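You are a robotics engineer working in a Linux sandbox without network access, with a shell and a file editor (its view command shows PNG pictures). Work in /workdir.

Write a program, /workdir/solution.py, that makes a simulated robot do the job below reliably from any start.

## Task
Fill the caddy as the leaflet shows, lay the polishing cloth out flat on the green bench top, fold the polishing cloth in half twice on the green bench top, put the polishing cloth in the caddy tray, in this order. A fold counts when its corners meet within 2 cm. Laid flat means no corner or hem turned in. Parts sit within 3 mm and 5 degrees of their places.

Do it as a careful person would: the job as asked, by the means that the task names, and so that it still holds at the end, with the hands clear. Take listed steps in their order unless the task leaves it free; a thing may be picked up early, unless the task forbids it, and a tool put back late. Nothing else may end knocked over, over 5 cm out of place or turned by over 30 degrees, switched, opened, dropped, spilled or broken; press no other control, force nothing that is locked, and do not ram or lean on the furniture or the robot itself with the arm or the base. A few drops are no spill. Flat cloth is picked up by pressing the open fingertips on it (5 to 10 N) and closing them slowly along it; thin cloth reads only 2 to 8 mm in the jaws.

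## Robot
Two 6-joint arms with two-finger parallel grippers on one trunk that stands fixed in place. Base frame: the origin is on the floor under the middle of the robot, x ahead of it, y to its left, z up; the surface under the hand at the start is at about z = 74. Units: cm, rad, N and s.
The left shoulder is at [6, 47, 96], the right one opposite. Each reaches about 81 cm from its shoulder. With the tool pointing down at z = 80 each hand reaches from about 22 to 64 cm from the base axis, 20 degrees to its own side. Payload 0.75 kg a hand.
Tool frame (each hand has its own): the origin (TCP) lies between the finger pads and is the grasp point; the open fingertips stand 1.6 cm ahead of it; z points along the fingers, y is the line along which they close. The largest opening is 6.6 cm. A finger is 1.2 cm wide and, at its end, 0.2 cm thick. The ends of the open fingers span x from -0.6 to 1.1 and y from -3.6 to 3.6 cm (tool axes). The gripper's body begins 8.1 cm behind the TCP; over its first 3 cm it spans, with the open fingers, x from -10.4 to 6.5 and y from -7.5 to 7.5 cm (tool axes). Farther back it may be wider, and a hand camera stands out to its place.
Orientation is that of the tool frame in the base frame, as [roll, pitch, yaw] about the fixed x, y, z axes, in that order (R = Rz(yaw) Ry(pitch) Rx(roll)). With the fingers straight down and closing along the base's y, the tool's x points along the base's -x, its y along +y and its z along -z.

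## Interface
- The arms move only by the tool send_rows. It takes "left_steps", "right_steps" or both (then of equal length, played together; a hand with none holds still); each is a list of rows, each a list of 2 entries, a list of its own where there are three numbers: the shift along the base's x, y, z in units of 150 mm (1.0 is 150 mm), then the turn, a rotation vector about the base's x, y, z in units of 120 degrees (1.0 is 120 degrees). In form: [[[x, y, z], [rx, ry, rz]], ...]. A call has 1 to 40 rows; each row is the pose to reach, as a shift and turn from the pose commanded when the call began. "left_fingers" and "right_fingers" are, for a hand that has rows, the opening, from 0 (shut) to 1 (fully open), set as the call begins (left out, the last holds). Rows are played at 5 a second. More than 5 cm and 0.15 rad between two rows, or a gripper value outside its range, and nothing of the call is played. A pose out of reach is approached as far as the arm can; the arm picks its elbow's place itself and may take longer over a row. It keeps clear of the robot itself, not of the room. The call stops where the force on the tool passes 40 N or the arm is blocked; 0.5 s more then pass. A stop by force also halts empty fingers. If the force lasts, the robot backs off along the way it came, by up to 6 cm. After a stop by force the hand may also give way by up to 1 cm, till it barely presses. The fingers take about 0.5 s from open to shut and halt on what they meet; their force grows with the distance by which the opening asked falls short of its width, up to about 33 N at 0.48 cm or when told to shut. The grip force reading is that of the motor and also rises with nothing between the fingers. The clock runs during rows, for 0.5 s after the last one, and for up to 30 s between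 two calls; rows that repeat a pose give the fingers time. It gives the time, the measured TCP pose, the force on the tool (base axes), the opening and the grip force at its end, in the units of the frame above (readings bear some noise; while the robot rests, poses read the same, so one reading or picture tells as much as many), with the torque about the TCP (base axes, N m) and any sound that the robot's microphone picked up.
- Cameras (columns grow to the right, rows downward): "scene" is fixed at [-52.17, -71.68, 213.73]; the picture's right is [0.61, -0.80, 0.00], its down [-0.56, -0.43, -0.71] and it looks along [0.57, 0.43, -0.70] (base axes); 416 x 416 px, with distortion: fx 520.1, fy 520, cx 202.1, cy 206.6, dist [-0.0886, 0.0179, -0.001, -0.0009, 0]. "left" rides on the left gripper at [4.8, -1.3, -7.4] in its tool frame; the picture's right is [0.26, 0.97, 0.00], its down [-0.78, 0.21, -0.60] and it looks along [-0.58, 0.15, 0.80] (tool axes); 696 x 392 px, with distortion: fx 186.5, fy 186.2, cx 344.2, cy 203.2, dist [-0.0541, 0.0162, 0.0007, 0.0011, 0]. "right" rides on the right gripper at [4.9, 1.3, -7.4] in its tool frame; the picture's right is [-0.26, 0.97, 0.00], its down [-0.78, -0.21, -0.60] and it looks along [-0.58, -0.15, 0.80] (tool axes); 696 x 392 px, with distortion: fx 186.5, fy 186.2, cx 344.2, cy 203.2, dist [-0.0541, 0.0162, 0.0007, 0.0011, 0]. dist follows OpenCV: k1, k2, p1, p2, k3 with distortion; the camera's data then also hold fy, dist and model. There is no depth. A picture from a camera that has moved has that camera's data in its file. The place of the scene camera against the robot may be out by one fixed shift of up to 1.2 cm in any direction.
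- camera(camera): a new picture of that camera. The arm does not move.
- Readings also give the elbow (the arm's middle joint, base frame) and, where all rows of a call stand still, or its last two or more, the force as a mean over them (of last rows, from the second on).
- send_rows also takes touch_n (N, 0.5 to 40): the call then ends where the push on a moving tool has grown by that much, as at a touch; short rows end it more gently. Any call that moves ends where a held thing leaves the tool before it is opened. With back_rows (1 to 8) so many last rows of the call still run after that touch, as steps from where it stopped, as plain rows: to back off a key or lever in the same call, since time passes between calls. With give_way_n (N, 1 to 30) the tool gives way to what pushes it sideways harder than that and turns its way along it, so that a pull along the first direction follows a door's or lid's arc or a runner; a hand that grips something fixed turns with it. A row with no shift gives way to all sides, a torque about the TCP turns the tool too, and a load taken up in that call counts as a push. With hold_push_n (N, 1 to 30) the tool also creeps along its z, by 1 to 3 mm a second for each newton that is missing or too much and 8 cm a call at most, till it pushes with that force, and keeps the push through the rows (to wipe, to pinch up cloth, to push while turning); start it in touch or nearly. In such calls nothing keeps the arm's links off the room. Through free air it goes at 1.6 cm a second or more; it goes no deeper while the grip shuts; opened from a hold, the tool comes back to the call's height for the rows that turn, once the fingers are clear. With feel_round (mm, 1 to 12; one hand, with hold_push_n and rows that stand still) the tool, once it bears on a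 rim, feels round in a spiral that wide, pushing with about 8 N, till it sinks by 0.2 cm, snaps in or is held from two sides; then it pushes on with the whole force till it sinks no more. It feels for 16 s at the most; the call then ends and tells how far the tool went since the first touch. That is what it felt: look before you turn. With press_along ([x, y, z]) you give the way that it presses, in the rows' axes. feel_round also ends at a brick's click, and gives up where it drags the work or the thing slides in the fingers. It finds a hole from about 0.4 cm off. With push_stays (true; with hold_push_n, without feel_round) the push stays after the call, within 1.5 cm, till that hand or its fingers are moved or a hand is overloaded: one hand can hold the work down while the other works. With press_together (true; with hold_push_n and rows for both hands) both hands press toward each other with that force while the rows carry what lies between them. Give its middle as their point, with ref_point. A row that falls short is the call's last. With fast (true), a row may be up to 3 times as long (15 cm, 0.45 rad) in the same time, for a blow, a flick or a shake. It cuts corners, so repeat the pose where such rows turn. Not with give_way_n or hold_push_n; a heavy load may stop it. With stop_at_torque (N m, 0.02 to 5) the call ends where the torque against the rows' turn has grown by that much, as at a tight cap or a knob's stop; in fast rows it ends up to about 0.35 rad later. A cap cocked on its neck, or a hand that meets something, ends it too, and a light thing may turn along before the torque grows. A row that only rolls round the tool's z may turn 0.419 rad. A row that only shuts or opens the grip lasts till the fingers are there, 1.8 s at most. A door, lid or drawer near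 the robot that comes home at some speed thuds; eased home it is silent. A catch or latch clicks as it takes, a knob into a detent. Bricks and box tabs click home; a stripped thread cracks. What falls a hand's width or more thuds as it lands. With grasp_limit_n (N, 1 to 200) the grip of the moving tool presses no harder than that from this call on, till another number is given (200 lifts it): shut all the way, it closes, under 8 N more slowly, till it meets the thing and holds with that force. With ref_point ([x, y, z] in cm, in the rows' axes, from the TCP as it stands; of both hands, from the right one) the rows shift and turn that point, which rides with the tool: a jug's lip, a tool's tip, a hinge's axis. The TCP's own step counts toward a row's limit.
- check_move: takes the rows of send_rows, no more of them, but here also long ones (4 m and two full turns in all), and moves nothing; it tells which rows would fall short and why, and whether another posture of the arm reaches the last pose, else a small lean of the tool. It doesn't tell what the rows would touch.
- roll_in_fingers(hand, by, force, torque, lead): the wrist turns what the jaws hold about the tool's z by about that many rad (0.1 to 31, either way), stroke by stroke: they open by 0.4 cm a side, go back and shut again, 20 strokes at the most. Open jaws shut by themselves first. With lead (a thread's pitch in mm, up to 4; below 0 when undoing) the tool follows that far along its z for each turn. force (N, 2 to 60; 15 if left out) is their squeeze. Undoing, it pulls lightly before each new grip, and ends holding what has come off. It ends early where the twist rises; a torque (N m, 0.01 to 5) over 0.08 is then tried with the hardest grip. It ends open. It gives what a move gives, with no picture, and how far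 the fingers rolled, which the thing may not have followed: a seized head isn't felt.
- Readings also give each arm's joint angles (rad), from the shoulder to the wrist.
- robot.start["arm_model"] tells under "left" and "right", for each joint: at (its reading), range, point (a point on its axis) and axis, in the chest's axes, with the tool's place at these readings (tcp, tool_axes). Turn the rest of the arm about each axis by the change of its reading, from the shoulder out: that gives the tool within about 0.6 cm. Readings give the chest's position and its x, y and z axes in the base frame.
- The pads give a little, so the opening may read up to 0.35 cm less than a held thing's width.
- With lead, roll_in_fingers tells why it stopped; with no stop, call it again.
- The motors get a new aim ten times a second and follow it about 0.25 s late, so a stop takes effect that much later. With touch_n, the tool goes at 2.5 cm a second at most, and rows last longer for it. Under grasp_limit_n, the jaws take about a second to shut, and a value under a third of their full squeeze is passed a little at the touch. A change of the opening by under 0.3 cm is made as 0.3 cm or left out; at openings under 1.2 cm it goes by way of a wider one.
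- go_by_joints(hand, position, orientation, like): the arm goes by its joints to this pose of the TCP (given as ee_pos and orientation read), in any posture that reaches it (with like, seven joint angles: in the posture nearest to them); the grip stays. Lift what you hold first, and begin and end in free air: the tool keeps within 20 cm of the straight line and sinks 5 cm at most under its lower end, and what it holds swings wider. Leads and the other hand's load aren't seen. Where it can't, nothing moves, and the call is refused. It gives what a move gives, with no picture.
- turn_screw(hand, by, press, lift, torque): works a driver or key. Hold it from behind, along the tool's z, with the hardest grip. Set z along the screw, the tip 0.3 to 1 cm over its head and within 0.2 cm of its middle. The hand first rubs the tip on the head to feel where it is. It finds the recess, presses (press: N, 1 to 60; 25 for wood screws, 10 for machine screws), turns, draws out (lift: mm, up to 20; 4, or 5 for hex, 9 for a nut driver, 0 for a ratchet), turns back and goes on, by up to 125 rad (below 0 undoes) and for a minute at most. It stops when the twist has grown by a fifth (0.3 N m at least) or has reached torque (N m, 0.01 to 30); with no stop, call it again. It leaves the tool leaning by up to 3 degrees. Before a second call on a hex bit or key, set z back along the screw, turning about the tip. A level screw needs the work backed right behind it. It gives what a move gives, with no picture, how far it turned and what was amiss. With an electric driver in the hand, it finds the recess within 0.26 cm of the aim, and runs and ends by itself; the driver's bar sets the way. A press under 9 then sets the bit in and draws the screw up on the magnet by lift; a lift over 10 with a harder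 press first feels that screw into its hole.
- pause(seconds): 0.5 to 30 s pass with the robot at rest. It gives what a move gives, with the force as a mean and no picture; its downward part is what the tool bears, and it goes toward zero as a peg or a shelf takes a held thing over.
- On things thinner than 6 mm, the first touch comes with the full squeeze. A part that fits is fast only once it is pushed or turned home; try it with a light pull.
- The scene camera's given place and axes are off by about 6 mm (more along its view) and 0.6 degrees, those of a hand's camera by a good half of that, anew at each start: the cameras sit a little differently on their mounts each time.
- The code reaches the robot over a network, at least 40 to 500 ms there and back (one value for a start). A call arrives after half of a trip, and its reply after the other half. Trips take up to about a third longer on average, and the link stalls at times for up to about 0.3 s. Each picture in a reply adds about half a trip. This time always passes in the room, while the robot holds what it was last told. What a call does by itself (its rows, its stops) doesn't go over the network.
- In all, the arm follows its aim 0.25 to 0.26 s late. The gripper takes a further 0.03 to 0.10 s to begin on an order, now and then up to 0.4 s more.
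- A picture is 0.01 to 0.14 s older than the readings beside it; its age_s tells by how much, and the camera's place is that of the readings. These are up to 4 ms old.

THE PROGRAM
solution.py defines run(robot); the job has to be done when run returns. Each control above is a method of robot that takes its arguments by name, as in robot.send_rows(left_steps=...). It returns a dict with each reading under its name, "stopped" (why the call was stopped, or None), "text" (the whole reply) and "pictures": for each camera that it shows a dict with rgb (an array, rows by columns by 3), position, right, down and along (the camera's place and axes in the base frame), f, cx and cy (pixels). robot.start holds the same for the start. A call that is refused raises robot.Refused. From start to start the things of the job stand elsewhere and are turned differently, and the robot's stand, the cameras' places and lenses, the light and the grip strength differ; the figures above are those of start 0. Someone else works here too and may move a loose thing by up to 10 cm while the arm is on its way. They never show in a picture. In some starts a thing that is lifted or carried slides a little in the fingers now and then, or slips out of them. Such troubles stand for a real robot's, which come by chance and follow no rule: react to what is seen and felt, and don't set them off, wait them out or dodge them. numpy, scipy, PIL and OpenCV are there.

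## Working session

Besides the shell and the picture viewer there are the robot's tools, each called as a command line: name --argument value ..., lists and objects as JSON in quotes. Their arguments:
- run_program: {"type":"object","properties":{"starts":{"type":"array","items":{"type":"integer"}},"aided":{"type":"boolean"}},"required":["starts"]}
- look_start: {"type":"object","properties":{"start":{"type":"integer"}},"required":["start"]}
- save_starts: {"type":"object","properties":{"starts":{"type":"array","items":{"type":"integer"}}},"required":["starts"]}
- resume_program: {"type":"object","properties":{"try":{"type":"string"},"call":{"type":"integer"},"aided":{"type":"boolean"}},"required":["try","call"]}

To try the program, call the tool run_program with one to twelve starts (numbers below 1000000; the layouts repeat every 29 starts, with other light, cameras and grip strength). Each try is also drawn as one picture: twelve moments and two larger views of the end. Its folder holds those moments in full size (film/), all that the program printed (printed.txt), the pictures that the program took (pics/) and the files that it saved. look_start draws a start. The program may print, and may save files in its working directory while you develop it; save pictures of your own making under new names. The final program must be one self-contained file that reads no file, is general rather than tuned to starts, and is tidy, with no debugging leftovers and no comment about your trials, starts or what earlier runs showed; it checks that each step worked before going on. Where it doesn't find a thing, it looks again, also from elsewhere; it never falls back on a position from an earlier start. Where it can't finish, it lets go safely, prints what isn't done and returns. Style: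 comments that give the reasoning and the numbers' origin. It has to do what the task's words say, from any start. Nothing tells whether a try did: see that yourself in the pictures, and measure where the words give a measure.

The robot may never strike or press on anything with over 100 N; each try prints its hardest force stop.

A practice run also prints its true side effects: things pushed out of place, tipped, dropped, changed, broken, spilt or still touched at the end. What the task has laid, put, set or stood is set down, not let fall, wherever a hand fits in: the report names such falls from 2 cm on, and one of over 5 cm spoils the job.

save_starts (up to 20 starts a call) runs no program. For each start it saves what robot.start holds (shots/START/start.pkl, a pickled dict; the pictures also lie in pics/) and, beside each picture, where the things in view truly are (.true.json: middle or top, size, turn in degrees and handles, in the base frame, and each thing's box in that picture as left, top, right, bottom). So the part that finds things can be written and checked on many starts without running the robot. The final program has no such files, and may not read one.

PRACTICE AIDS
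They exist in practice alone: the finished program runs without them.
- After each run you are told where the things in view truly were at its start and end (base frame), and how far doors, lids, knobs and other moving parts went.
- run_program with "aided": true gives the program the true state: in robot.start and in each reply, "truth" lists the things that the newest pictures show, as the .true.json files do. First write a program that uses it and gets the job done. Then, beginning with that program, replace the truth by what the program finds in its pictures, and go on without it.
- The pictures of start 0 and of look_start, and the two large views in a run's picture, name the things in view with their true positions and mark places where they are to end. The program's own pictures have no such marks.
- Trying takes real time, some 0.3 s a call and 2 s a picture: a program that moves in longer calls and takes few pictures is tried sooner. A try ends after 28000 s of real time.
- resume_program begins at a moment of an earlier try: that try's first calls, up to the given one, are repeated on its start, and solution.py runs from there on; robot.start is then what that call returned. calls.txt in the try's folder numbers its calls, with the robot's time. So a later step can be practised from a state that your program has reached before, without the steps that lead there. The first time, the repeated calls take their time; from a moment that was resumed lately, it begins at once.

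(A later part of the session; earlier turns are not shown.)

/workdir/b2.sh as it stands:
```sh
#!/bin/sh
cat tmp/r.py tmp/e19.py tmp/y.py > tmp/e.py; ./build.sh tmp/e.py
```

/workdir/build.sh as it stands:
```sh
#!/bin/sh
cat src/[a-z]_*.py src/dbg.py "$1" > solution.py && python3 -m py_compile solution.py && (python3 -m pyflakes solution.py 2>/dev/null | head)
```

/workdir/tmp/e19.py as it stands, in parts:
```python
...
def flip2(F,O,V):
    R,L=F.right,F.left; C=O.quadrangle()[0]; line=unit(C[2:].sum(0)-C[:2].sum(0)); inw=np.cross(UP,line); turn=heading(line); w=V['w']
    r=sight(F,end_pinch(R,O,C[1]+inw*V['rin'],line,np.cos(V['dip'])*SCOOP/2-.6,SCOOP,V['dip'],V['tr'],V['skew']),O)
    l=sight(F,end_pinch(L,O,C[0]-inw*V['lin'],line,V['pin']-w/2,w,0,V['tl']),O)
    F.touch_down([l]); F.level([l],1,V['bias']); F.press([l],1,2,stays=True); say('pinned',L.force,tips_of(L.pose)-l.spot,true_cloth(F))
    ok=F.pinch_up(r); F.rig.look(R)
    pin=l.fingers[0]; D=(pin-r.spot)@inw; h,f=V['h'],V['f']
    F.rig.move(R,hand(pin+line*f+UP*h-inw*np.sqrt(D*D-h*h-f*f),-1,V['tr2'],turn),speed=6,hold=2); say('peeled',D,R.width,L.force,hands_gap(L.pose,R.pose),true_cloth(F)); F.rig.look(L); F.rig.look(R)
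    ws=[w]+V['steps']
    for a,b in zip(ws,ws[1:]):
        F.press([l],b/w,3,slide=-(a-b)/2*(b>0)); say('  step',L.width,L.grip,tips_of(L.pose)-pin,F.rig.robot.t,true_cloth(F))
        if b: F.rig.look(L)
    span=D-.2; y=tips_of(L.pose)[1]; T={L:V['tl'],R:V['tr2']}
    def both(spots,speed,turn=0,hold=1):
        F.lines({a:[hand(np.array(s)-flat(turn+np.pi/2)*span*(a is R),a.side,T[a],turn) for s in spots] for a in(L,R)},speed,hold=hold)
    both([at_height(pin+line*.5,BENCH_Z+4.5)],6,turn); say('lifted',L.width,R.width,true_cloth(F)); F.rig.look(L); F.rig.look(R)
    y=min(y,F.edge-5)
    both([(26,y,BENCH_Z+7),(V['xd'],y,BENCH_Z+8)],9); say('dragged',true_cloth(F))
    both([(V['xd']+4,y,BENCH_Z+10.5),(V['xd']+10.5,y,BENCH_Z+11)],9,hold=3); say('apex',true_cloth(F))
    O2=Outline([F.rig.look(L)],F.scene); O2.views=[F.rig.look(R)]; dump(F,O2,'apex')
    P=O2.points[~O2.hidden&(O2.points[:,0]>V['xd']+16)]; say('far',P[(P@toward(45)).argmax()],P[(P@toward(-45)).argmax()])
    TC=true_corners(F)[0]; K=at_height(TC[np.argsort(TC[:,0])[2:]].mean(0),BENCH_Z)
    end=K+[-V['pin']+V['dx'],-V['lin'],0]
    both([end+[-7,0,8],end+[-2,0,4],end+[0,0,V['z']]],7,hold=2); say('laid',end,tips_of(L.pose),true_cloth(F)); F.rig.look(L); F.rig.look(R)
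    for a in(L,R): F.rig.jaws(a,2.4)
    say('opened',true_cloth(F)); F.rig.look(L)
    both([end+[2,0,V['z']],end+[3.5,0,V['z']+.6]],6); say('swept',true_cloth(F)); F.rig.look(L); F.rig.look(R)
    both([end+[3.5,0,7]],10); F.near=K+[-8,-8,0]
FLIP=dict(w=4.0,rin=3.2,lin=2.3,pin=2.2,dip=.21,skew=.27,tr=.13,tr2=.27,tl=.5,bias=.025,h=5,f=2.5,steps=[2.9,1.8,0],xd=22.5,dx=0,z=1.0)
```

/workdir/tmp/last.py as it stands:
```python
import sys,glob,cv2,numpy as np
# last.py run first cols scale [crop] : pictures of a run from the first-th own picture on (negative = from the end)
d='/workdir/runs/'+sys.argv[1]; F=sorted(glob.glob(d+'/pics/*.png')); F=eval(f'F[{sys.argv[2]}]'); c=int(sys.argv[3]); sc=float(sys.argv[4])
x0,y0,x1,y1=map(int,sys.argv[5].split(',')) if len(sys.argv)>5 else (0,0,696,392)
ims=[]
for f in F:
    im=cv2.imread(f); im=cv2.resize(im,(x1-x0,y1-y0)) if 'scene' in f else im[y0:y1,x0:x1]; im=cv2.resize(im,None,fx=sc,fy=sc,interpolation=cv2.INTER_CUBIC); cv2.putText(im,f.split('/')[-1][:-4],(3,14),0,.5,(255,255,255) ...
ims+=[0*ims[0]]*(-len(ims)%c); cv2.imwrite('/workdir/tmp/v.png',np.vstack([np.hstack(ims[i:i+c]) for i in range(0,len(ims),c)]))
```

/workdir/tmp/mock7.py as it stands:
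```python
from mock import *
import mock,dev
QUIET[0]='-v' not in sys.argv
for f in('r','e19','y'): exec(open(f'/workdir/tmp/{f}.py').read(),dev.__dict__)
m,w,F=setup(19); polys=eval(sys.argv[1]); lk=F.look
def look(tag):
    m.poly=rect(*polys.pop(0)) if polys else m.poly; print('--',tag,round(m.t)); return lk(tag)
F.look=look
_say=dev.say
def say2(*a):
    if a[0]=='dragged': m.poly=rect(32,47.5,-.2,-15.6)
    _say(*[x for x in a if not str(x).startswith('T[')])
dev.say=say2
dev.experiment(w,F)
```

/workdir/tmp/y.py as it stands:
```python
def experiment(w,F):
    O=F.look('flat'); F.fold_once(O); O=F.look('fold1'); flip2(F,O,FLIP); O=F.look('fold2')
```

```bash
cd /workdir; cat src/e_scene.py | sed -n 1,143p
```

```text
# ---------------------------------------------------------------- what stands in the way

BOARD_HALF, BOARD_TOP = np.array([16.0, 5.0]), 1.2
LEAFLET_HALF, LEAFLET_HEIGHT, LEAFLET_DEPTH = 21.0, 26.5, 13.4      # an A3 sheet leaning back


def hand_balls(opening):
    """The hand as balls in tool axes: rows of x, y, z and radius."""
    balls = []
    for z in (TIP, 0.8, 0.0, -1.0, -2.2, -3.5, -5.0, -6.5):        # the fingers' wedges
        back = TIP - z
        xs = np.linspace(-0.6 - 0.195 * back, min(0.9 + 0.3 * back, 2.9), 3)
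        balls += [(x, side * (opening / 2 + y), z, 0.0) for x in xs for side in (1, -1)
                  for y in (0.0, min(0.25 + 0.37 * back, 2.6))]
    # The body as the robot's description gives it, the camera's housing and the wrist.
    balls += [(x, y, -8.7, 1.0) for x in np.linspace(-9.8, 5.9, 9) for y in np.linspace(-6.9, 6.9, 8)]
    balls += [(x, y, -11.0, 1.0) for x in (-9.8, 5.9) for y in np.linspace(-6.9, 6.9, 8)]
    balls += [(5.8, y, -7.0, 1.2) for y in (-3.0, -1.0, 1.0, 3.0)]
    return np.array(balls + [(0, 0, z, 4.5) for z in (-13, -17, -21)])


class Scene:
    """Where the caddy, the board, the leaflet and the bottles are, and how to keep clear of them."""

    def __init__(self, arms, caddy):
        self.arms, self.caddy = arms, caddy
        self.board = self.leaflet = self.front = None
        self.bottles = [Bottle(name, self) for name in BOTTLES]

    def find_furniture(self, views):
        """Find the bench's front edge, the board beside the caddy and the leaflet behind it."""
        xs, ys = np.arange(10, 95, 0.5), self.caddy[1] + np.arange(-45, 60, 0.5)

        def board(x, y):
            outside = np.maximum(np.abs(x) - BOARD_HALF[0], np.abs(y) - BOARD_HALF[1])
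            return outside < 0, 2.0 * ((outside > 0.3) & (outside < 2))

        def leaflet(x, y):
            within = np.abs(y) < LEAFLET_HALF
            return (within & (x > 0.2) & (x < 1.8),
                    within & (x < -0.2) & (x > -1.8) | ~within & (np.abs(y) < 24) & (np.abs(x + 0.5) < 1.5))

        def paper(view):
            return ramp(view.sat, 0.3, 0.22) * ramp(view.val, 140, 170) * (1 - view.bench()), view.bench()

        votes = votes_from_above(views, lambda view: (wood(view), view.bench()), xs, ys, BENCH_Z + BOARD_TOP)
        votes[0][self.caddy_distance(grid(xs, ys, BENCH_Z)) < 0.5] = -1
        place, score = match_shape(votes, xs, ys, board, 20, np.radians(np.arange(-44, 45, 2)))
        self.board = place if score > 0.8 else None
        votes = votes_from_above(views, paper, xs, ys, BENCH_Z)
        # The front edge is where the green begins.
        green = np.tanh(votes[1][xs < self.caddy[0]] / 2).mean(1)
        self.front = xs[np.cumsum(green + 0.2).argmin()] + 0.25
        place, score = match_shape([np.tanh(v / 2) for v in votes], xs, ys, leaflet, 25,
                                   np.radians(np.arange(-44, 45, 2)))
        self.leaflet = place if score > 0.25 else None

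    def caddy_distance(self, points):
        origin, rot = caddy_pose(self.caddy)
        p = (points - origin) @ rot
        whole = box_distance(np.concatenate([np.abs(p[..., :2]) - CADDY_HALF, p[..., 2:] - CADDY_TOP], -1))
        inner = CADDY_HALF - CADDY_WALL
        in_tray = np.minimum.reduce([p[..., 0] + inner[0], BLOCK_X - p[..., 0], inner[1] - np.abs(p[..., 1])])
        over_tray = np.minimum(np.hypot(in_tray, np.maximum(p[..., 2] - CADDY_TOP, 0)), p[..., 2] - CADDY_FLOOR)
        return np.where(in_tray > 0, over_tray, whole)

    def hole(self, bottle):
        """Where the bottle's base belongs."""
        return in_caddy(self.caddy, (HOLE_X, HOLES[bottle.name][0], CADDY_FLOOR))

    def move_caddy(self, place):
        self.caddy = place
        for bottle in self.bottles:
            if bottle.seated:
                bottle.base = self.hole(bottle)

    def known(self, but=None):
        return [b for b in self.bottles if b is not but and b.base is not None]

    def distance(self, points, skip=None, caddy=True):
        """From points to the nearest thing, with one bottle left out."""
        out = [points[..., 2] - BENCH_Z] + ([self.caddy_distance(points)] if caddy else [])
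        for arm in self.arms:         # the robot's platform and the arms' feet, from the pictures
            p = points - arm.shoulder
            out += [box_distance(np.stack([p[..., 0] - 11.5, p[..., 2] + 12.5], -1)),
                    box_distance(np.stack([norm(p[..., :2]) - 8.5, p[..., 2] - 4.0], -1))]
        if self.board is not None:
            p = (points - at_height(self.board, BENCH_Z)) @ rot_z(self.board[2])
            out.append(box_distance(np.concatenate(
                [np.abs(p[..., :2]) - BOARD_HALF - 0.15, p[..., 2:] - BOARD_TOP], -1)))
        if self.leaflet is not None:
            x, y, z = np.moveaxis((points - at_height(self.leaflet, BENCH_Z)) @ rot_z(self.leaflet[2]), -1, 0)
            front = (z * LEAFLET_DEPTH - x * LEAFLET_HEIGHT) / np.hypot(LEAFLET_DEPTH, LEAFLET_HEIGHT)
            out.append(box_distance(np.stack([front, np.abs(y) - LEAFLET_HALF - 0.5, z - LEAFLET_HEIGHT], -1)))
        out += [bottle.distance(points) for bottle in self.known(skip)]
        return np.minimum.reduce(out)

    def clearance(self, poses, balls, skip=None):
        """For each tool pose, the least gap between the balls that ride on it and the scene."""
        points = np.array([p + balls[:, :3] @ rot.T for p, rot in poses])
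        return (self.distance(points, skip) - balls[:, 3]).min(1)

    def uncovered(self, view, but):
        """1 for the pixels that show neither the fingers nor a known bottle other than but."""
        mask = view.free.copy()
        for bottle in self.known(but):
            pixels = view.project(bottle.rims())
            if pixels.min() > -9e3:
                cv2.fillConvexPoly(mask, cv2.convexHull(pixels.astype(np.int32)), 0)
        return mask

    @staticmethod
    def raised(arm, pose, height):
        """The pose so much higher, and nearer as far as need be: higher up the arm reaches less far."""
        p = pose[0] + UP * height
        for _ in range(15):
            if arm.reaches((p, pose[1])):
                break
            p = p - flat(arm.bearing(p))
        return p, pose[1]

    def route(self, arm, goal, balls, skip=None):
        """Poses that lead the arm to the goal clear of things: straight if so, else over them."""
        ends = min(self.clearance([arm.pose, goal], balls, skip).min(), 1.5)
        best = (-np.inf, [goal])
        for first, last in ((0, 0), (0, 4), (4, 0), (4, 4), (9, 4), (4, 9), (9, 9), (14, 9), (14, 14), (19, 19)):
            poses = [self.raised(arm, pose, height)
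                     for pose, height in ((arm.pose, first), (goal, last)) if height] + [goal]
            try:
                path = np.array([arm.angles] + arm.swing(*poses, speed=8))
            except Trouble:
                continue
            gaps = self.clearance([arm.forward(q) for q in path], balls, skip)
            # Near the ends the gap can't be wider than it is there; on the way it should be 2 cm.
            way = np.array([arm.forward(q)[0] for q in path])
            away = np.minimum(norm(way - way[0]), norm(way - way[-1]))
            short = (gaps - np.minimum(2.0, ends - 0.25 + 0.3 * away)).min()
            if short >= 0:
                return poses
            best = max(best, (short, poses), key=lambda b: b[0])
        return best[1]
```

```bash
cd /workdir; sed -i 's/skew=.27,tr=.13/skew=.08,tr=.15/; s/pin=2.2,dip=.21/pin=2.2,dip=.19/' tmp/e19.py; ./b2.sh; cd tmp; python3 mock7.py "[(28.6,60,3.6,-27.8),(28.3,59.8,.8,-14.6),(31,47,0,-15.5)]" -v 2>&1 | tail -32
```

```text
  MOCK hands 1.6 [ 30.06 -11.14  78.62]
peeled 9.9 0.2 [0, 0, 9] 2.34
  MOCK gap left 0.5 [29.22 -1.3  75.74]
  step 2.9 20 [-0.98, -0.52, 0.14] 90.7
  MOCK gap left 0.5 [30.14 -1.3  75.74]
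  step 1.8 20 [-0.43, -0.52, 0.14] 92.0
  MOCK gap left 0.5 [30.14 -1.3  75.74]
  step 0.2 20 [-0.43, -0.52, 0.14] 93.3
  MOCK gap left 1.0 [30.24 -1.3  76.24]
  MOCK hands 1.7 [ 31.51 -10.76  80.36]
lifted 0.2 0.2
  MOCK hands 2.0 [ 22.5  -11.62  83.7 ]
dragged
  MOCK hands 2.0 [ 33.   -11.62  86.7 ]
apex
far [47.36, -0.27, 74.1] [47.3, -15.54, 74.1]
Traceback (most recent call last):
  File "/workdir/tmp/mock7.py", line 14, in <module>
    dev.experiment(w,F)
    ~~~~~~~~~~~~~~^^^^^
  File "<string>", line 2, in experiment
  File "<string>", line 89, in flip2
  File "<string>", line 80, in both
  File "/workdir/src/j_hands.py", line 184, in lines
    return self.rig.play({arm: arm.line(*poses, speed=speed) for arm, poses in ways.items()}, **options)
                               ~~~~~~~~^^^^^^^^^^^^^^^^^^^^^
  File "/workdir/src/a_geom.py", line 237, in line
    return self.follow(path)
           ~~~~~~~~~~~^^^^^^
  File "/workdir/src/a_geom.py", line 244, in follow
    raise Trouble(f"the {self.name} hand can't reach {np.round(pose[0])}")
dev.Trouble: the left hand can't reach [ 45. -10.  78.]
```

```bash
cd /workdir/tmp; sed -i "s/if a\[0\]=='dragged': m.poly=rect(32,47.5,-.2,-15.6)/if a[0]=='dragged': m.poly=rect(32,47.5,-.2,-15.6); dev.true_corners=lambda f:(poly((30,0),(30,0),(47.5,0),(47.5,0)),dict(lies_open=0,top_z=0))/" mock7.py; python3 mock7.py "[(28.6,60,3.6,-27.8),(28.3,59.8,.8,-14.6),(31,47,0,-15.5)]" -v 2>&1 | tail -44 | cut -c1-200
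```

```text
  MOCK gap left 0.5 [28.6  -1.3  75.74]
   level [1.43]
  MOCK gap left 0.5 [29.04 -1.3  75.74]
   level [-0.0]
  MOCK gap left 0.5 [29.04 -1.3  75.74]
pinned [0, 0, 9] [0.47, -0.53, 0.14]
  MOCK hands 1.3 [ 29.69 -11.34  77.33]
  MOCK hands 1.3 [ 29.69 -11.34  75.98]
  MOCK hands 1.3 [ 29.69 -11.34  75.98]
  pressed [[[-0.0, -0.0, -0.15], np.int64(9)]]
  MOCK hands 1.3 [ 29.69 -11.34  75.98]
  shut [[[-0.0, -0.0, -0.15], 0.2, 20]]
  MOCK hands 1.3 [ 29.69 -11.34  76.45]
  up [0.2] 87.1
  MOCK hands 1.6 [ 30.06 -11.14  78.62]
peeled 9.9 0.2 [0, 0, 9] 2.34
  MOCK gap left 0.5 [29.22 -1.3  75.74]
  step 2.9 20 [-0.98, -0.52, 0.14] 90.7
  MOCK gap left 0.5 [30.14 -1.3  75.74]
  step 1.8 20 [-0.43, -0.52, 0.14] 92.0
  MOCK gap left 0.5 [30.14 -1.3  75.74]
  step 0.2 20 [-0.43, -0.52, 0.14] 93.3
  MOCK gap left 1.0 [30.24 -1.3  76.24]
  MOCK hands 1.7 [ 31.51 -10.76  80.36]
lifted 0.2 0.2
  MOCK hands 2.0 [ 22.5  -11.62  83.7 ]
dragged
  MOCK hands 2.0 [ 33.   -11.62  86.7 ]
apex
far [47.36, -0.27, 74.1] [47.3, -15.54, 74.1]
  MOCK hands 2.0 [ 45.3  -11.85  76.7 ]
  MOCK gap left 0.7 [45.3  -2.06 76.69]
laid [45.3, -2.3, 74.0] [45.3, -2.83, 75.29]
  MOCK gap left 0.7 [45.3  -2.06 76.69]
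  MOCK hands 2.0 [45.3  -2.06 76.69]
  MOCK hands 2.0 [ 45.3  -11.85  76.7 ]
opened
  MOCK gap left -1.6 [47.84 -2.06 76.91]
  MOCK hands 2.0 [ 48.8  -11.85  77.3 ]
swept
  MOCK gap left -1.3 [48.8  -2.06 78.06]
  MOCK hands 2.0 [ 48.8  -11.85  82.7 ]
-- fold2 111
LOOK fold2 71 121.9 1 0.26 [16.18, 15.7, 16.11, 15.7] 0.2
```

```bash
cd /workdir; sed -i "s/y=min(y,F.edge-5)/y=min(y,F.edge-8)/" tmp/e19.py; ./b2.sh
```

```text
(no output)
```

resume_program --try "026_start482" --call 117 --aided true

```text
start 482: the program ran to its end; ended at 413 s after 74 calls; force stops 0; side effects: polishing cloth is still touched; picture: runs/029_start482/film.png
truly, at the start (base frame, cm): lemon oil bottle middle [50.4, 42.7, 79.9], turned 168.0 degrees; paste wax jar middle [51.6, 35.4, 78.2], turned -148.0 degrees; nut lubricant stick middle [36.6, 48.6, 75.0], turned -3.0 degrees; lacquer gloss bottle middle [57.1, 50.9, 75.6], turned 176.0 degrees; string cleaner bottle middle [66.1, 36.6, 76.6], turned 118.0 degrees; polishing cloth middle [43.0, -33.9, 76.1], its own corners [[38.2, -29.5, 74.1], [34.2, -37.4, 74.4], [49.4, -34.6, 74.1], [48.4, -23.7, 74.1]], 21% lying open; green bench top top [64.8, -1.5, 74.0], turned 90.0 degrees; caddy tray top [40.3, 19.0, 74.6], turned -90.0 degrees; care caddy middle [44.3, 19.0, 75.6], turned -90.0 degrees; brown work board middle [45.9, 38.4, 74.6], turned -94.0 degrees; caddy leaflet middle [78.0, 25.5, 87.3], turned -92.0 degrees
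truly, at the end (base frame, cm): lemon oil bottle middle [50.4, 42.7, 79.9], turned 168.0 degrees; paste wax jar middle [51.6, 35.4, 78.2], turned -148.0 degrees; nut lubricant stick middle [36.6, 48.6, 75.0], turned -3.0 degrees; lacquer gloss bottle middle [57.1, 50.9, 75.6], turned 176.0 degrees; string cleaner bottle middle [66.1, 36.6, 76.6], turned 118.0 degrees; polishing cloth middle [42.9, -9.7, 74.7], its own corners [[50.3, -2.4, 74.4], [50.0, -2.8, 75.8], [40.9, -1.7, 74.2], [52.6, -3.2, 74.6]], 29% lying open; green bench top top [64.8, -1.5, 74.0], turned 90.0 degrees; caddy tray top [40.3, 19.0, 74.6], turned -90.0 degrees; care caddy middle [44.3, 19.0, 75.6], turned -90.0 degrees; caddy leaflet middle [78.0, 25.5, 87.3], turned -92.0 degrees; brown work board middle [45.9, 38.4, 74.6], turned -94.0 degrees
EXC      ~~~~~~~~~~~^^^^^^
  File "solution.py", line 244, in follow
    raise Trouble(f"the {self.name} hand can't reach {np.round(pose[0])}")
<run_path>.Trouble: the left hand can't reach [51. -4. 77.]
```

```bash
cd /workdir; cat runs/029_start482/log.txt | cut -c1-260 | tail -50; python3 tmp/last.py 029_start482 "-14:" 4 0.6 0,0,696,392
```

```text
  sight right [0.4, -0.2] 0.9399999976158142 [28.39, -11.08, 74.2] 8.59
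  q [1.05, 0.69, 1.7, 0.7, 0.41, 1.96] [1.05, 0.56, 1.69, 0.55, 0.53, 2.14] [[29.61, -1.23, 74.2], [25.61, -1.03, 74.2]]
  sight left [0.4, 0.2] 0.9599999785423279 [27.61, -1.13, 74.2] 28.65
   level [1.41]
   level [-0.46]
   level [-0.47]
   level [-0.02]
pinned [-3.0, 5.5, 9.2] [0.66, -1.04, 0.35] T[[59.3,-0.6,0.9],[28.8,0.8,0.5],[28.7,0.4,0.3],[59.6,-0.5,0.6]] open 0.51 top 75.5
  pressed [[[0.05, 0.11, 0.08], 12.0]]
  shut [[[0.25, 0.48, 0.11], 0.18, 20.3]]
  up [0.18] 386.7 T[[59.3,-0.6,0.9],[28.9,0.7,0.7],[28.7,0.4,0.5],[59.6,-0.5,0.6]] open 0.5 top 76.7
peeled 10.3 0.18 [-1.6, 3.6, 10.3] 1.89 T[[59.2,-0.6,0.9],[28.9,0.6,0.9],[28.7,0.3,0.5],[59.6,-0.5,0.6]] open 0.49 top 79.5
  step 2.85 0.1 [-0.95, -1.1, 0.38] 391.1 T[[59.2,-0.6,0.9],[28.5,0.4,0.9],[28.4,0.2,0.5],[59.6,-0.5,0.6]] open 0.49 top 79.5
  step 1.74 3.4 [-0.61, -1.1, 0.4] 392.6 T[[59.2,-0.6,0.9],[28.5,0.3,0.8],[28.3,-0.1,0.7],[59.6,-0.5,0.6]] open 0.49 top 79.5
  step 0.52 12.1 [-0.75, -1.18, 0.46] 394.4 T[[58.9,-0.2,0.7],[29.0,0.1,1.7],[28.2,-0.3,0.1],[59.6,-0.5,0.7]] open 0.49 top 79.5
lifted 0.18 0.18 T[[58.9,-0.2,0.7],[30.4,1.2,4.9],[28.2,0.3,0.4],[59.6,-0.5,0.7]] open 0.5 top 79.9
dragged T[[50.3,-1.7,0.5],[22.7,-3.0,9.1],[21.2,-1.3,-0.5],[52.8,-2.4,0.6]] open 0.49 top 83.4
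apex T[[50.4,-1.7,0.4],[32.7,-3.4,12.1],[30.6,-1.0,0.3],[52.8,-2.4,0.6]] open 0.4 top 86.1
far [53.15, -2.57, 74.1] [52.65, -16.27, 74.1]
  short 67  (row 16: joint 2 at its end (1 is at the shoulder); short by 0.4 cm and 0.0 rad) [[0.77, 1.22, 0.54, 0.45, 1.03, 2.14], [0.54, 0.82, 1.33, 0.32, 0.89, 1.93]]
  short 68  (row 1: joint 2 at its end (1 is at the shoulder); short by 1.0 cm and 0.017 rad) [[0.77, 1.22, 0.54, 0.45, 1.03, 2.14], [0.55, 0.82, 1.32, 0.32, 0.89, 1.93]]
  short 69  (row 1: joint 2 at its end (1 is at the shoulder); short by 0.7 cm and 0.017 rad) [[0.77, 1.22, 0.56, 0.46, 1.01, 2.12], [0.55, 0.82, 1.33, 0.32, 0.89, 1.93]]
laid [49.36, -4.37, 74.0] [49.08, -4.72, 75.63] T[[50.5,-1.6,0.4],[49.3,-2.3,2.9],[40.9,-1.1,0.2],[52.8,-2.4,0.6]] open 0.28 top 77.9
opened T[[50.5,-1.6,0.4],[50.2,-2.0,1.8],[41.0,-1.1,0.2],[52.8,-2.4,0.6]] open 0.29 top 78.1
Traceback (most recent call last):
  File "solution.py", line 2582, in run
    try: main(spy)
         ~~~~^^^^^
  File "solution.py", line 2679, in main
    experiment(w,F)
    ~~~~~~~~~~^^^^^
  File "solution.py", line 2741, in experiment
    O=F.look('flat'); F.fold_once(O); O=F.look('fold1'); flip2(F,O,FLIP); O=F.look('fold2')
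                                                         ~~~~~^^^^^^^^^^
  File "solution.py", line 2737, in flip2
    both([end+[2,0,V['z']],end+[3.5,0,V['z']+.6]],6); say('swept',true_cloth(F)); F.rig.look(L); F.rig.look(R)
    ~~~~^^^^^^^^^^^^^^^^^^^^^^^^^^^^^^^^^^^^^^^^^^^^
  File "solution.py", line 2725, in both
    F.lines({a:[hand(np.array(s)-flat(turn+np.pi/2)*span*(a is R),a.side,T[a],turn) for s in spots] for a in(L,R)},speed,hold=hold)
    ~~~~~~~^^^^^^^^^^^^^^^^^^^^^^^^^^^^^^^^^^^^^^^^^^^^^^^^^^^^^^^^^^^^^^^^^^^^^^^^^^^^^^^^^^^^^^^^^^^^^^^^^^^^^^^^^^^^^^^^^^^^^^^^
  File "solution.py", line 2039, in lines
    return self.rig.play({arm: arm.line(*poses, speed=speed) for arm, poses in ways.items()}, **options)
                               ~~~~~~~~^^^^^^^^^^^^^^^^^^^^^
  File "solution.py", line 237, in line
    return self.follow(path)
           ~~~~~~~~~~~^^^^^^
  File "solution.py", line 244, in follow
    raise Trouble(f"the {self.name} hand can't reach {np.round(pose[0])}")
<run_path>.Trouble: the left hand can't reach [51. -4. 77.]
```

View /workdir/tmp/v.png

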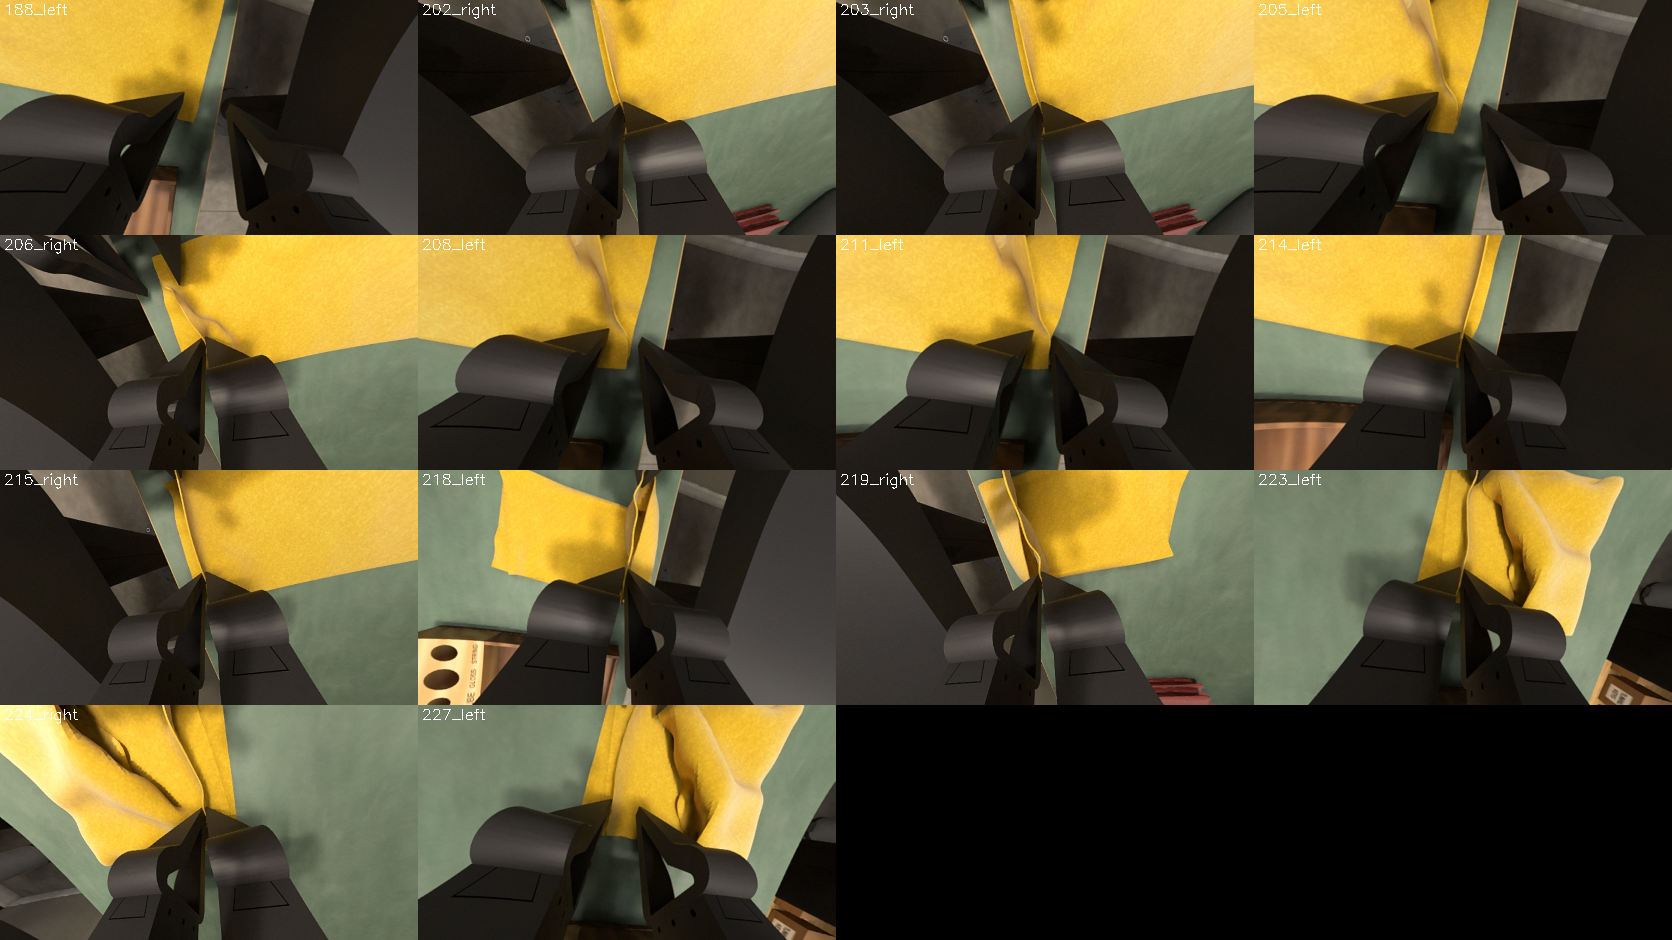

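```bash
cd /workdir
cat tmp/last.py; cat tmp/lg.py; python3 tmp/lg.py 029_start482 38 56 | cut -c1-250; python3 - <<'E'
import cv2,numpy as np,glob
fs=sorted(glob.glob('/workdir/runs/029_start482/pics/*.png'))
print([f.split('/')[-1] for f in fs][-20:])
ims=[cv2.resize(cv2.imread(f)[40:280,200:500],None,fx=2.2,fy=2.2,interpolation=cv2.INTER_CUBIC) for f in fs if any(k in f for k in('186_','202_','206_','205_','208_','211_'))]
while len(ims)<6: ims.append(ims[0]*0)
cv2.imwrite('/workdir/tmp/v.png',np.vstack([np.hstack(ims[:3]),np.hstack(ims[3:6])]))
E
```

```text
import sys,glob,cv2,numpy as np
# last.py run first cols scale [crop] : pictures of a run from the first-th own picture on (negative = from the end)
d='/workdir/runs/'+sys.argv[1]; F=sorted(glob.glob(d+'/pics/*.png')); F=eval(f'F[{sys.argv[2]}]'); c=int(sys.argv[3]); sc=float(sys.argv[4])
x0,y0,x1,y1=map(int,sys.argv[5].split(',')) if len(sys.argv)>5 else (0,0,696,392)
ims=[]
for f in F:
    im=cv2.imread(f); im=cv2.resize(im,(x1-x0,y1-y0)) if 'scene' in f else im[y0:y1,x0:x1]; im=cv2.resize(im,None,fx=sc,fy=sc,interpolation=cv2.INTER_CUBIC); cv2.putText(im,f.split('/')[-1][:-4],(3,14),0,.5,(255,255,255)); ims.append(im)
ims+=[0*ims[0]]*(-len(ims)%c); cv2.imwrite('/workdir/tmp/v.png',np.vstack([np.hstack(ims[i:i+c]) for i in range(0,len(ims),c)]))
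import sys,pickle,numpy as np
L=pickle.load(open('/workdir/runs/'+sys.argv[1]+'/log.pkl','rb')); a,b=map(int,sys.argv[2:4])
r=lambda x,n=1:np.round(x,n).tolist()
for d in L[a-1:b]:
    if d['call']=='camera': print(d['n'],'cam',d['args']['camera']); continue
    k=d['args']; C=[t['own_corners'] for t in d.get('truth') or [] if 'polish' in t['name']]
    print(d['n'],round(d['time_s'],1),''.join(s[0].upper()+str(len(k[s+'_steps']))+(f"f{k[s+'_fingers']*6.6:.1f}" if s+'_fingers' in k else '') for s in('left','right') if s+'_steps' in k),'P' if 'hold_push_n' in k else '',
      *[f"{r(d[s+'_ee_pos'])} w{d[s+'_gripper_width']} g{d[s+'_grip_force']}" for s in('left','right')],d['stopped'] or '',str(r(np.array(C[0])-[0,0,74])).replace(' ','') if C else '')
38 369.4 L6  [28.0, -1.3, 77.4] w4.03 g0.0 [28.2, -12.5, 81.3] w4.51 g0.1  [[59.2,-1.5,0.9],[28.2,0.9,0.5],[28.0,0.4,0.4],[59.5,-1.4,0.6]]
39 371.1 L5  [28.3, -1.4, 76.4] w4.0 g0.0 [28.2, -12.5, 81.3] w4.51 g0.1  [[59.2,-1.5,0.9],[28.2,0.8,0.6],[28.1,0.3,0.4],[59.5,-1.4,0.6]]
40 372.5 L4f4.0 P [28.8, -1.8, 76.3] w4.0 g0.0 [28.2, -12.5, 81.2] w4.51 g0.0  [[59.2,-1.5,0.9],[28.7,0.3,0.5],[28.6,-0.1,0.3],[59.5,-1.4,0.6]]
41 374.0 L3f4.0 P [28.8, -1.8, 76.2] w4.0 g0.0 [28.2, -12.5, 81.2] w4.51 g0.0  [[59.2,-1.5,0.9],[28.7,0.3,0.5],[28.6,-0.1,0.3],[59.5,-1.4,0.6]]
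42 375.3 L3f4.0 P [28.8, -1.8, 76.3] w4.0 g0.1 [28.2, -12.6, 81.2] w4.51 g0.1  [[59.2,-1.5,0.9],[28.7,0.3,0.5],[28.6,-0.1,0.3],[59.5,-1.4,0.6]]
43 376.4 L2f4.0 P [28.8, -1.8, 76.3] w4.0 g0.1 [28.2, -12.5, 81.2] w4.51 g0.0  [[59.2,-1.5,0.9],[28.7,0.3,0.5],[28.6,-0.1,0.3],[59.5,-1.4,0.6]]
44 378.2 R6  [28.9, -1.8, 76.3] w4.0 g0.0 [28.4, -12.0, 76.9] w4.51 g0.1  [[59.2,-1.5,0.9],[28.7,0.3,0.5],[28.6,-0.1,0.3],[59.5,-1.4,0.6]]
45 379.3 R2  [28.9, -1.8, 76.3] w4.0 g0.1 [28.7, -11.9, 76.9] w4.51 g0.1  [[59.2,-1.5,0.9],[28.7,0.3,0.5],[28.6,-0.1,0.3],[59.5,-1.4,0.6]]
46 380.9 R5  [28.9, -1.8, 76.3] w4.0 g0.1 [28.7, -11.9, 75.9] w4.55 g0.8  [[59.2,-1.5,0.9],[28.7,0.3,0.5],[28.6,-0.1,0.3],[59.5,-1.4,0.6]]
47 382.6 R5f4.5 P [28.9, -1.8, 76.3] w4.0 g0.0 [28.7, -11.8, 75.9] w4.59 g1.4  [[59.2,-1.5,0.9],[28.7,0.3,0.5],[28.6,-0.1,0.3],[59.5,-1.4,0.6]]
48 385.0 R4f0.0 P [28.9, -1.8, 76.3] w4.0 g0.0 [29.0, -11.5, 75.9] w0.18 g20.3  [[59.2,-1.5,0.9],[28.8,0.3,0.5],[28.6,-0.1,0.4],[59.5,-1.4,0.6]]
49 386.7 R5  [28.9, -1.8, 76.3] w4.0 g0.1 [28.6, -12.0, 77.3] w0.18 g19.9  [[59.2,-1.5,0.9],[28.8,0.2,0.7],[28.6,-0.1,0.5],[59.5,-1.4,0.6]]
50 cam right
51 cam right
52 389.4 R8  [28.9, -1.9, 76.3] w4.0 g0.0 [32.1, -10.3, 80.1] w0.18 g20.0  [[59.1,-1.5,0.9],[28.8,0.1,0.9],[28.6,-0.2,0.5],[59.5,-1.4,0.6]]
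53 cam left
54 cam right
55 391.1 L3f2.9 P [29.2, -2.0, 76.3] w2.85 g0.1 [32.1, -10.3, 80.1] w0.18 g20.4  [[59.1,-1.5,0.9],[28.4,-0.1,0.9],[28.3,-0.3,0.5],[59.5,-1.4,0.6]]
56 cam left
['160_right.png', '162_left.png', '174_scene.png', '182_right.png', '184_right.png', '186_right.png', '188_left.png', '202_right.png', '203_right.png', '205_left.png', '206_right.png', '208_left.png', '211_left.png', '214_left.png', '215_right.png', '218_left.png', '219_right.png', '223_left.png', '224_right.png', '227_left.png']
```

View /workdir/tmp/v.png

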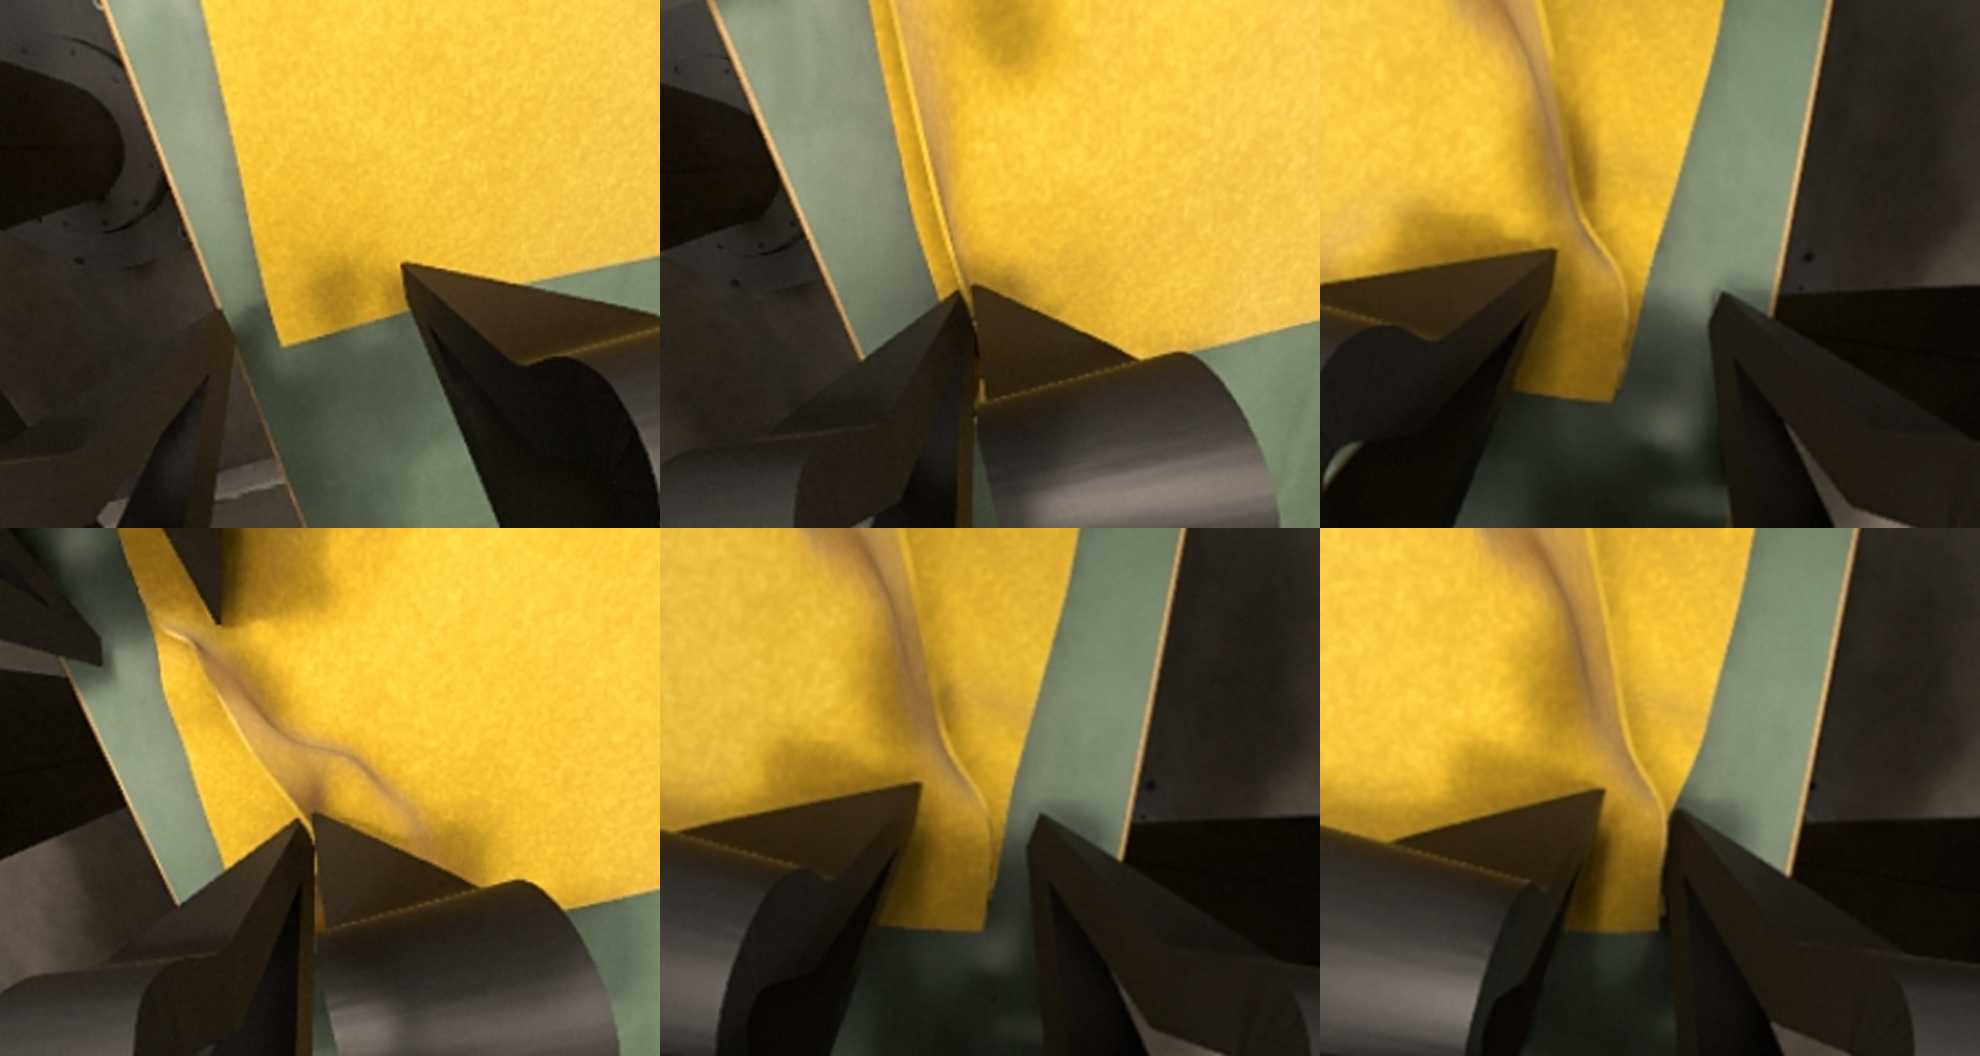

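```bash
cd /workdir; for r in runs/026_start4*; do echo "== $r"; grep -A9 "  scoop 0.5" $r/log.txt | grep -E "sighted|pressed|  up|  shut" | head -5 | sed -E 's/\[[-0-9., ]*\] \[[-0-9., ]*\] [-0-9.]+ \[[0-9., ]*\]//; s/T\[\[.*//' | cut -c1-150; done; for r in runs/02[1-5]_start*; do grep -H -i -A6 "scoop" $r/log.txt | grep -E "scoop|hover|  up" | cut -c1-170 | head -6; done | head -70
```

```text
== runs/026_start480
  sighted right 151  [42.11, -12.43, 74.2] 0.0
  sighted left 153  [42.81, -0.3, 74.2] 0.0
  pressed [[[-0.08, 0.12, 0.16], 11.1], [[-0.05, -0.04, -0.09], 8.9]]
  shut [[[0.58, 0.29, 0.33], 0.33, 26.1], [[0.18, 0.06, -0.52], 0.2, 25.7]]
  up [0.18, 0.2] 386.2 
== runs/026_start481
  sighted right 170  [42.82, -14.14, 74.2] 0.0
  sighted left 172  [43.22, -1.63, 74.2] 4.01
  pressed [[[-0.02, -0.03, -0.1], 11.4], [[0.0, -0.1, 0.41], 8.5]]
  shut [[[0.35, -0.13, -0.34], 0.22, 33.0], [[0.11, 0.1, -0.26], 0.22, 33.2]]
  up [0.22, 0.17] 429.7 
== runs/026_start482
  sighted right 142  [40.7, -13.26, 74.2] 0.0
  sighted left 144  [41.73, -1.0, 74.2] 0.0
  pressed [[[-0.05, 0.17, 0.09], 9.0], [[0.07, 0.12, 0.19], 9.5]]
  shut [[[0.01, 0.29, 0.21], 0.41, 19.8], [[0.37, 0.21, -0.24], 0.18, 19.8]]
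  up [0.18, 0.18] 366.5 
== runs/026_start483
  sighted right 240  [42.52, -13.22, 74.2] 0.0
  sighted left 242  [42.93, -1.09, 74.2] 0.0
  pressed [[[-0.04, -0.13, 0.03], 12.0], [[0.01, 0.1, 0.1], 7.9]]
  shut [[[0.19, -0.34, 0.05], 0.25, 32.6], [[0.12, 0.41, -0.55], 0.0, 25.5]]
  up [0.25, 0.0] 590.2 
== runs/026_start484
  sighted right 155  [42.66, -16.89, 74.2] 0.0
  sighted left 157  [42.87, -4.31, 74.2] 16.04
  pressed [[[0.02, -0.14, -0.19], 12.6], [[-0.0, 0.11, 0.12], 10.4]]
  shut [[[0.1, -0.31, -0.28], 3.23, 0.0], [[-0.0, 0.09, -0.11], 0.19, 33.2]]
  up [3.26, 0.19] 401.9 
== runs/026_start485
  sighted right 239  [42.55, -13.54, 74.2] 0.0
  sighted left 241  [42.84, -1.22, 74.2] 4.01
  pressed [[[-0.07, -0.15, -0.1], 11.5], [[-0.06, -0.07, 0.22], 10.0]]
  shut [[[0.39, -0.14, -0.37], 0.18, 21.0], [[0.42, 0.01, -0.2], 0.2, 21.9]]
  up [0.18, 0.2] 563.7 
== runs/026_start486
== runs/026_start487
== runs/026_start488
  sighted right 220  [42.13, -13.07, 74.2] 0.0
  sighted left 222  [42.45, -0.76, 74.2] 0.0
  pressed [[[-0.09, -0.01, 0.09], 9.8], [[0.09, 0.01, 0.1], 10.1]]
  shut [[[0.48, -0.06, 0.19], 0.18, 25.5], [[0.36, 0.23, -0.4], 0.2, 25.9]]
  up [0.18, 0.2] 549.6 
== runs/026_start489
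  sighted right 242  [42.84, -13.48, 74.2] 0.0
  sighted left 244  [43.06, -0.97, 74.2] 0.0
  pressed [[[-0.12, 0.05, 0.03], 10.6], [[0.0, -0.03, 0.2], 10.4]]
  shut [[[0.44, -0.1, 0.29], 0.25, 33.2], [[0.17, 0.18, -0.22], 0.18, 32.8]]
  up [0.25, 0.18] 549.5 
== runs/026_start490
  sighted right 158  [42.21, -13.05, 74.2] 0.0
  sighted left 160  [42.78, -0.81, 74.2] 0.0
  pressed [[[0.01, 0.15, 0.03], 10.4], [[0.06, -0.06, 0.11], 10.3]]
  shut [[[0.24, 0.09, 0.1], 0.42, 33.0], [[0.24, 0.14, -0.3], 0.19, 33.1]]
  up [0.21, 0.19] 402.4 
== runs/026_start491
  sighted right 160  [41.98, -16.24, 74.2] 0.0
  sighted left 162  [42.5, -3.71, 74.2] 12.03
  pressed [[[0.2, -0.06, 0.27], 10.6], [[0.04, 0.02, 0.21], 10.6]]
  shut [[[0.54, -0.31, 0.4], 0.18, 32.0], [[0.18, 0.16, -0.46], 0.0, 24.4]]
  up [0.18, 0.0] 413.9 
runs/021_start437/log.txt:VARIANT {'w': 4.5, 'at': 0.5, 'steps': 4, 'scoop': 1.3, 'dip': 0.1, 'high': 0.85}
runs/021_start437/log.txt-hover [-0.2, 0.2, 0.0] 0.8600000143051147 T[[28.4,2.2,0.1],[28.2,1.7,0.1],[59.6,1.3,0.1],[59.2,0.9,1.2]] open 0.52 top 75.4
runs/022_start437/log.txt:VARIANT {'w': 4.5, 'at': 0.5, 'steps': 1, 'scoop': 0, 'dip': 0.17, 'high': 0.85}
runs/022_start437/log.txt-hover [0.0, 0.2, 0.0] 0.8799999952316284 T[[28.4,2.2,0.1],[28.2,1.7,0.1],[59.6,1.3,0.1],[59.2,0.9,1.2]] open 0.52 top 75.4
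runs/022_start437/log.txt-  up 0.22 33.4 T[[29.1,2.3,2.4],[28.6,1.7,2.0],[59.6,1.3,0.1],[59.2,0.9,1.2]] open 0.51 top 77.2
runs/023_start448/log.txt:VARIANT ['scoop'] ['y'] [0] [0]
runs/023_start448/log.txt-  up [0.44] 71.7 T[[46.8,-27.6,0.1],[41.4,-35.0,0.4],[58.4,-35.3,1.2],[57.5,-24.6,0.1]] open 0.24 top 80.1
runs/023_start451/log.txt:VARIANT ['scoop'] ['x'] [0.8] [2]
runs/023_start451/log.txt-  up [0.67] 72.5 T[[43.4,-15.2,0.1],[40.1,-23.8,0.1],[55.8,-24.0,0.1],[49.3,-10.3,0.1]] open 0.19 top 79.4
runs/023_start454/log.txt:VARIANT ['scoop'] ['y'] [0.8] [2]
runs/023_start454/log.txt-  up [0.44] 67.3 T[[41.5,-24.0,0.1],[39.2,-34.5,0.1],[57.0,-31.7,0.1],[53.0,-22.5,0.5]] open 0.22 top 78.8
runs/024_start457/log.txt:VARIANT ['scoop'] ['x'] [0] [0]
runs/024_start460/log.txt:VARIANT ['scoop'] ['y'] [0] [0]
runs/024_start463/log.txt:VARIANT ['scoop'] ['x'] [0.8] [2]
runs/024_start466/log.txt:VARIANT ['scoop'] ['y'] [0.8] [2]
runs/025_start468/log.txt:VARIANT [['scoop', 4.5, 0.7, 0, 0.17]] [0]
runs/025_start469/log.txt:VARIANT [['scoop', 4.5, 0.7, 0, 0.09]] [0]
runs/025_start470/log.txt:VARIANT [['scoop', 3.6, 0.8, 1.0, 0.17]] [0]
runs/025_start470/log.txt:FLAT True [['scoop', 3.6, 0.8, 1.0, 0.17]]
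runs/025_start470/log.txt-  hover left 169 [0.6, 0.2] 0.949999988079071 yaw [48.0, 0.0, -0.0] c0 [-0.1, 0.1]
runs/025_start472/log.txt:VARIANT [['scoop', 4.5, 0.7, 0, 0.17]] [0]
runs/025_start472/log.txt:FLAT True [['scoop', 4.5, 0.7, 0, 0.17]]
runs/025_start473/log.txt:VARIANT [['scoop', 4.5, 0.7, 0, 0.09]] [0]
runs/025_start474/log.txt:VARIANT [['scoop', 3.6, 0.8, 1.0, 0.17]] [2]
runs/025_start476/log.txt:VARIANT [['scoop', 4.5, 0.7, 0, 0.17]] [2]
runs/025_start476/log.txt:FLAT False [['scoop', 4.5, 0.7, 0, 0.17]]
runs/025_start477/log.txt:VARIANT [['scoop', 4.5, 0.7, 0, 0.09]] [2]
runs/025_start477/log.txt:FLAT True [['scoop', 4.5, 0.7, 0, 0.09]]
runs/025_start478/log.txt:VARIANT [['scoop', 3.6, 0.8, 1.0, 0.17]] [2]
runs/025_start478/log.txt:    pinch, depth = self.scoop_side(arm, outline, 0, 0.2)
runs/025_start478/log.txt:  File "solution.py", line 2492, in scoop_side
```

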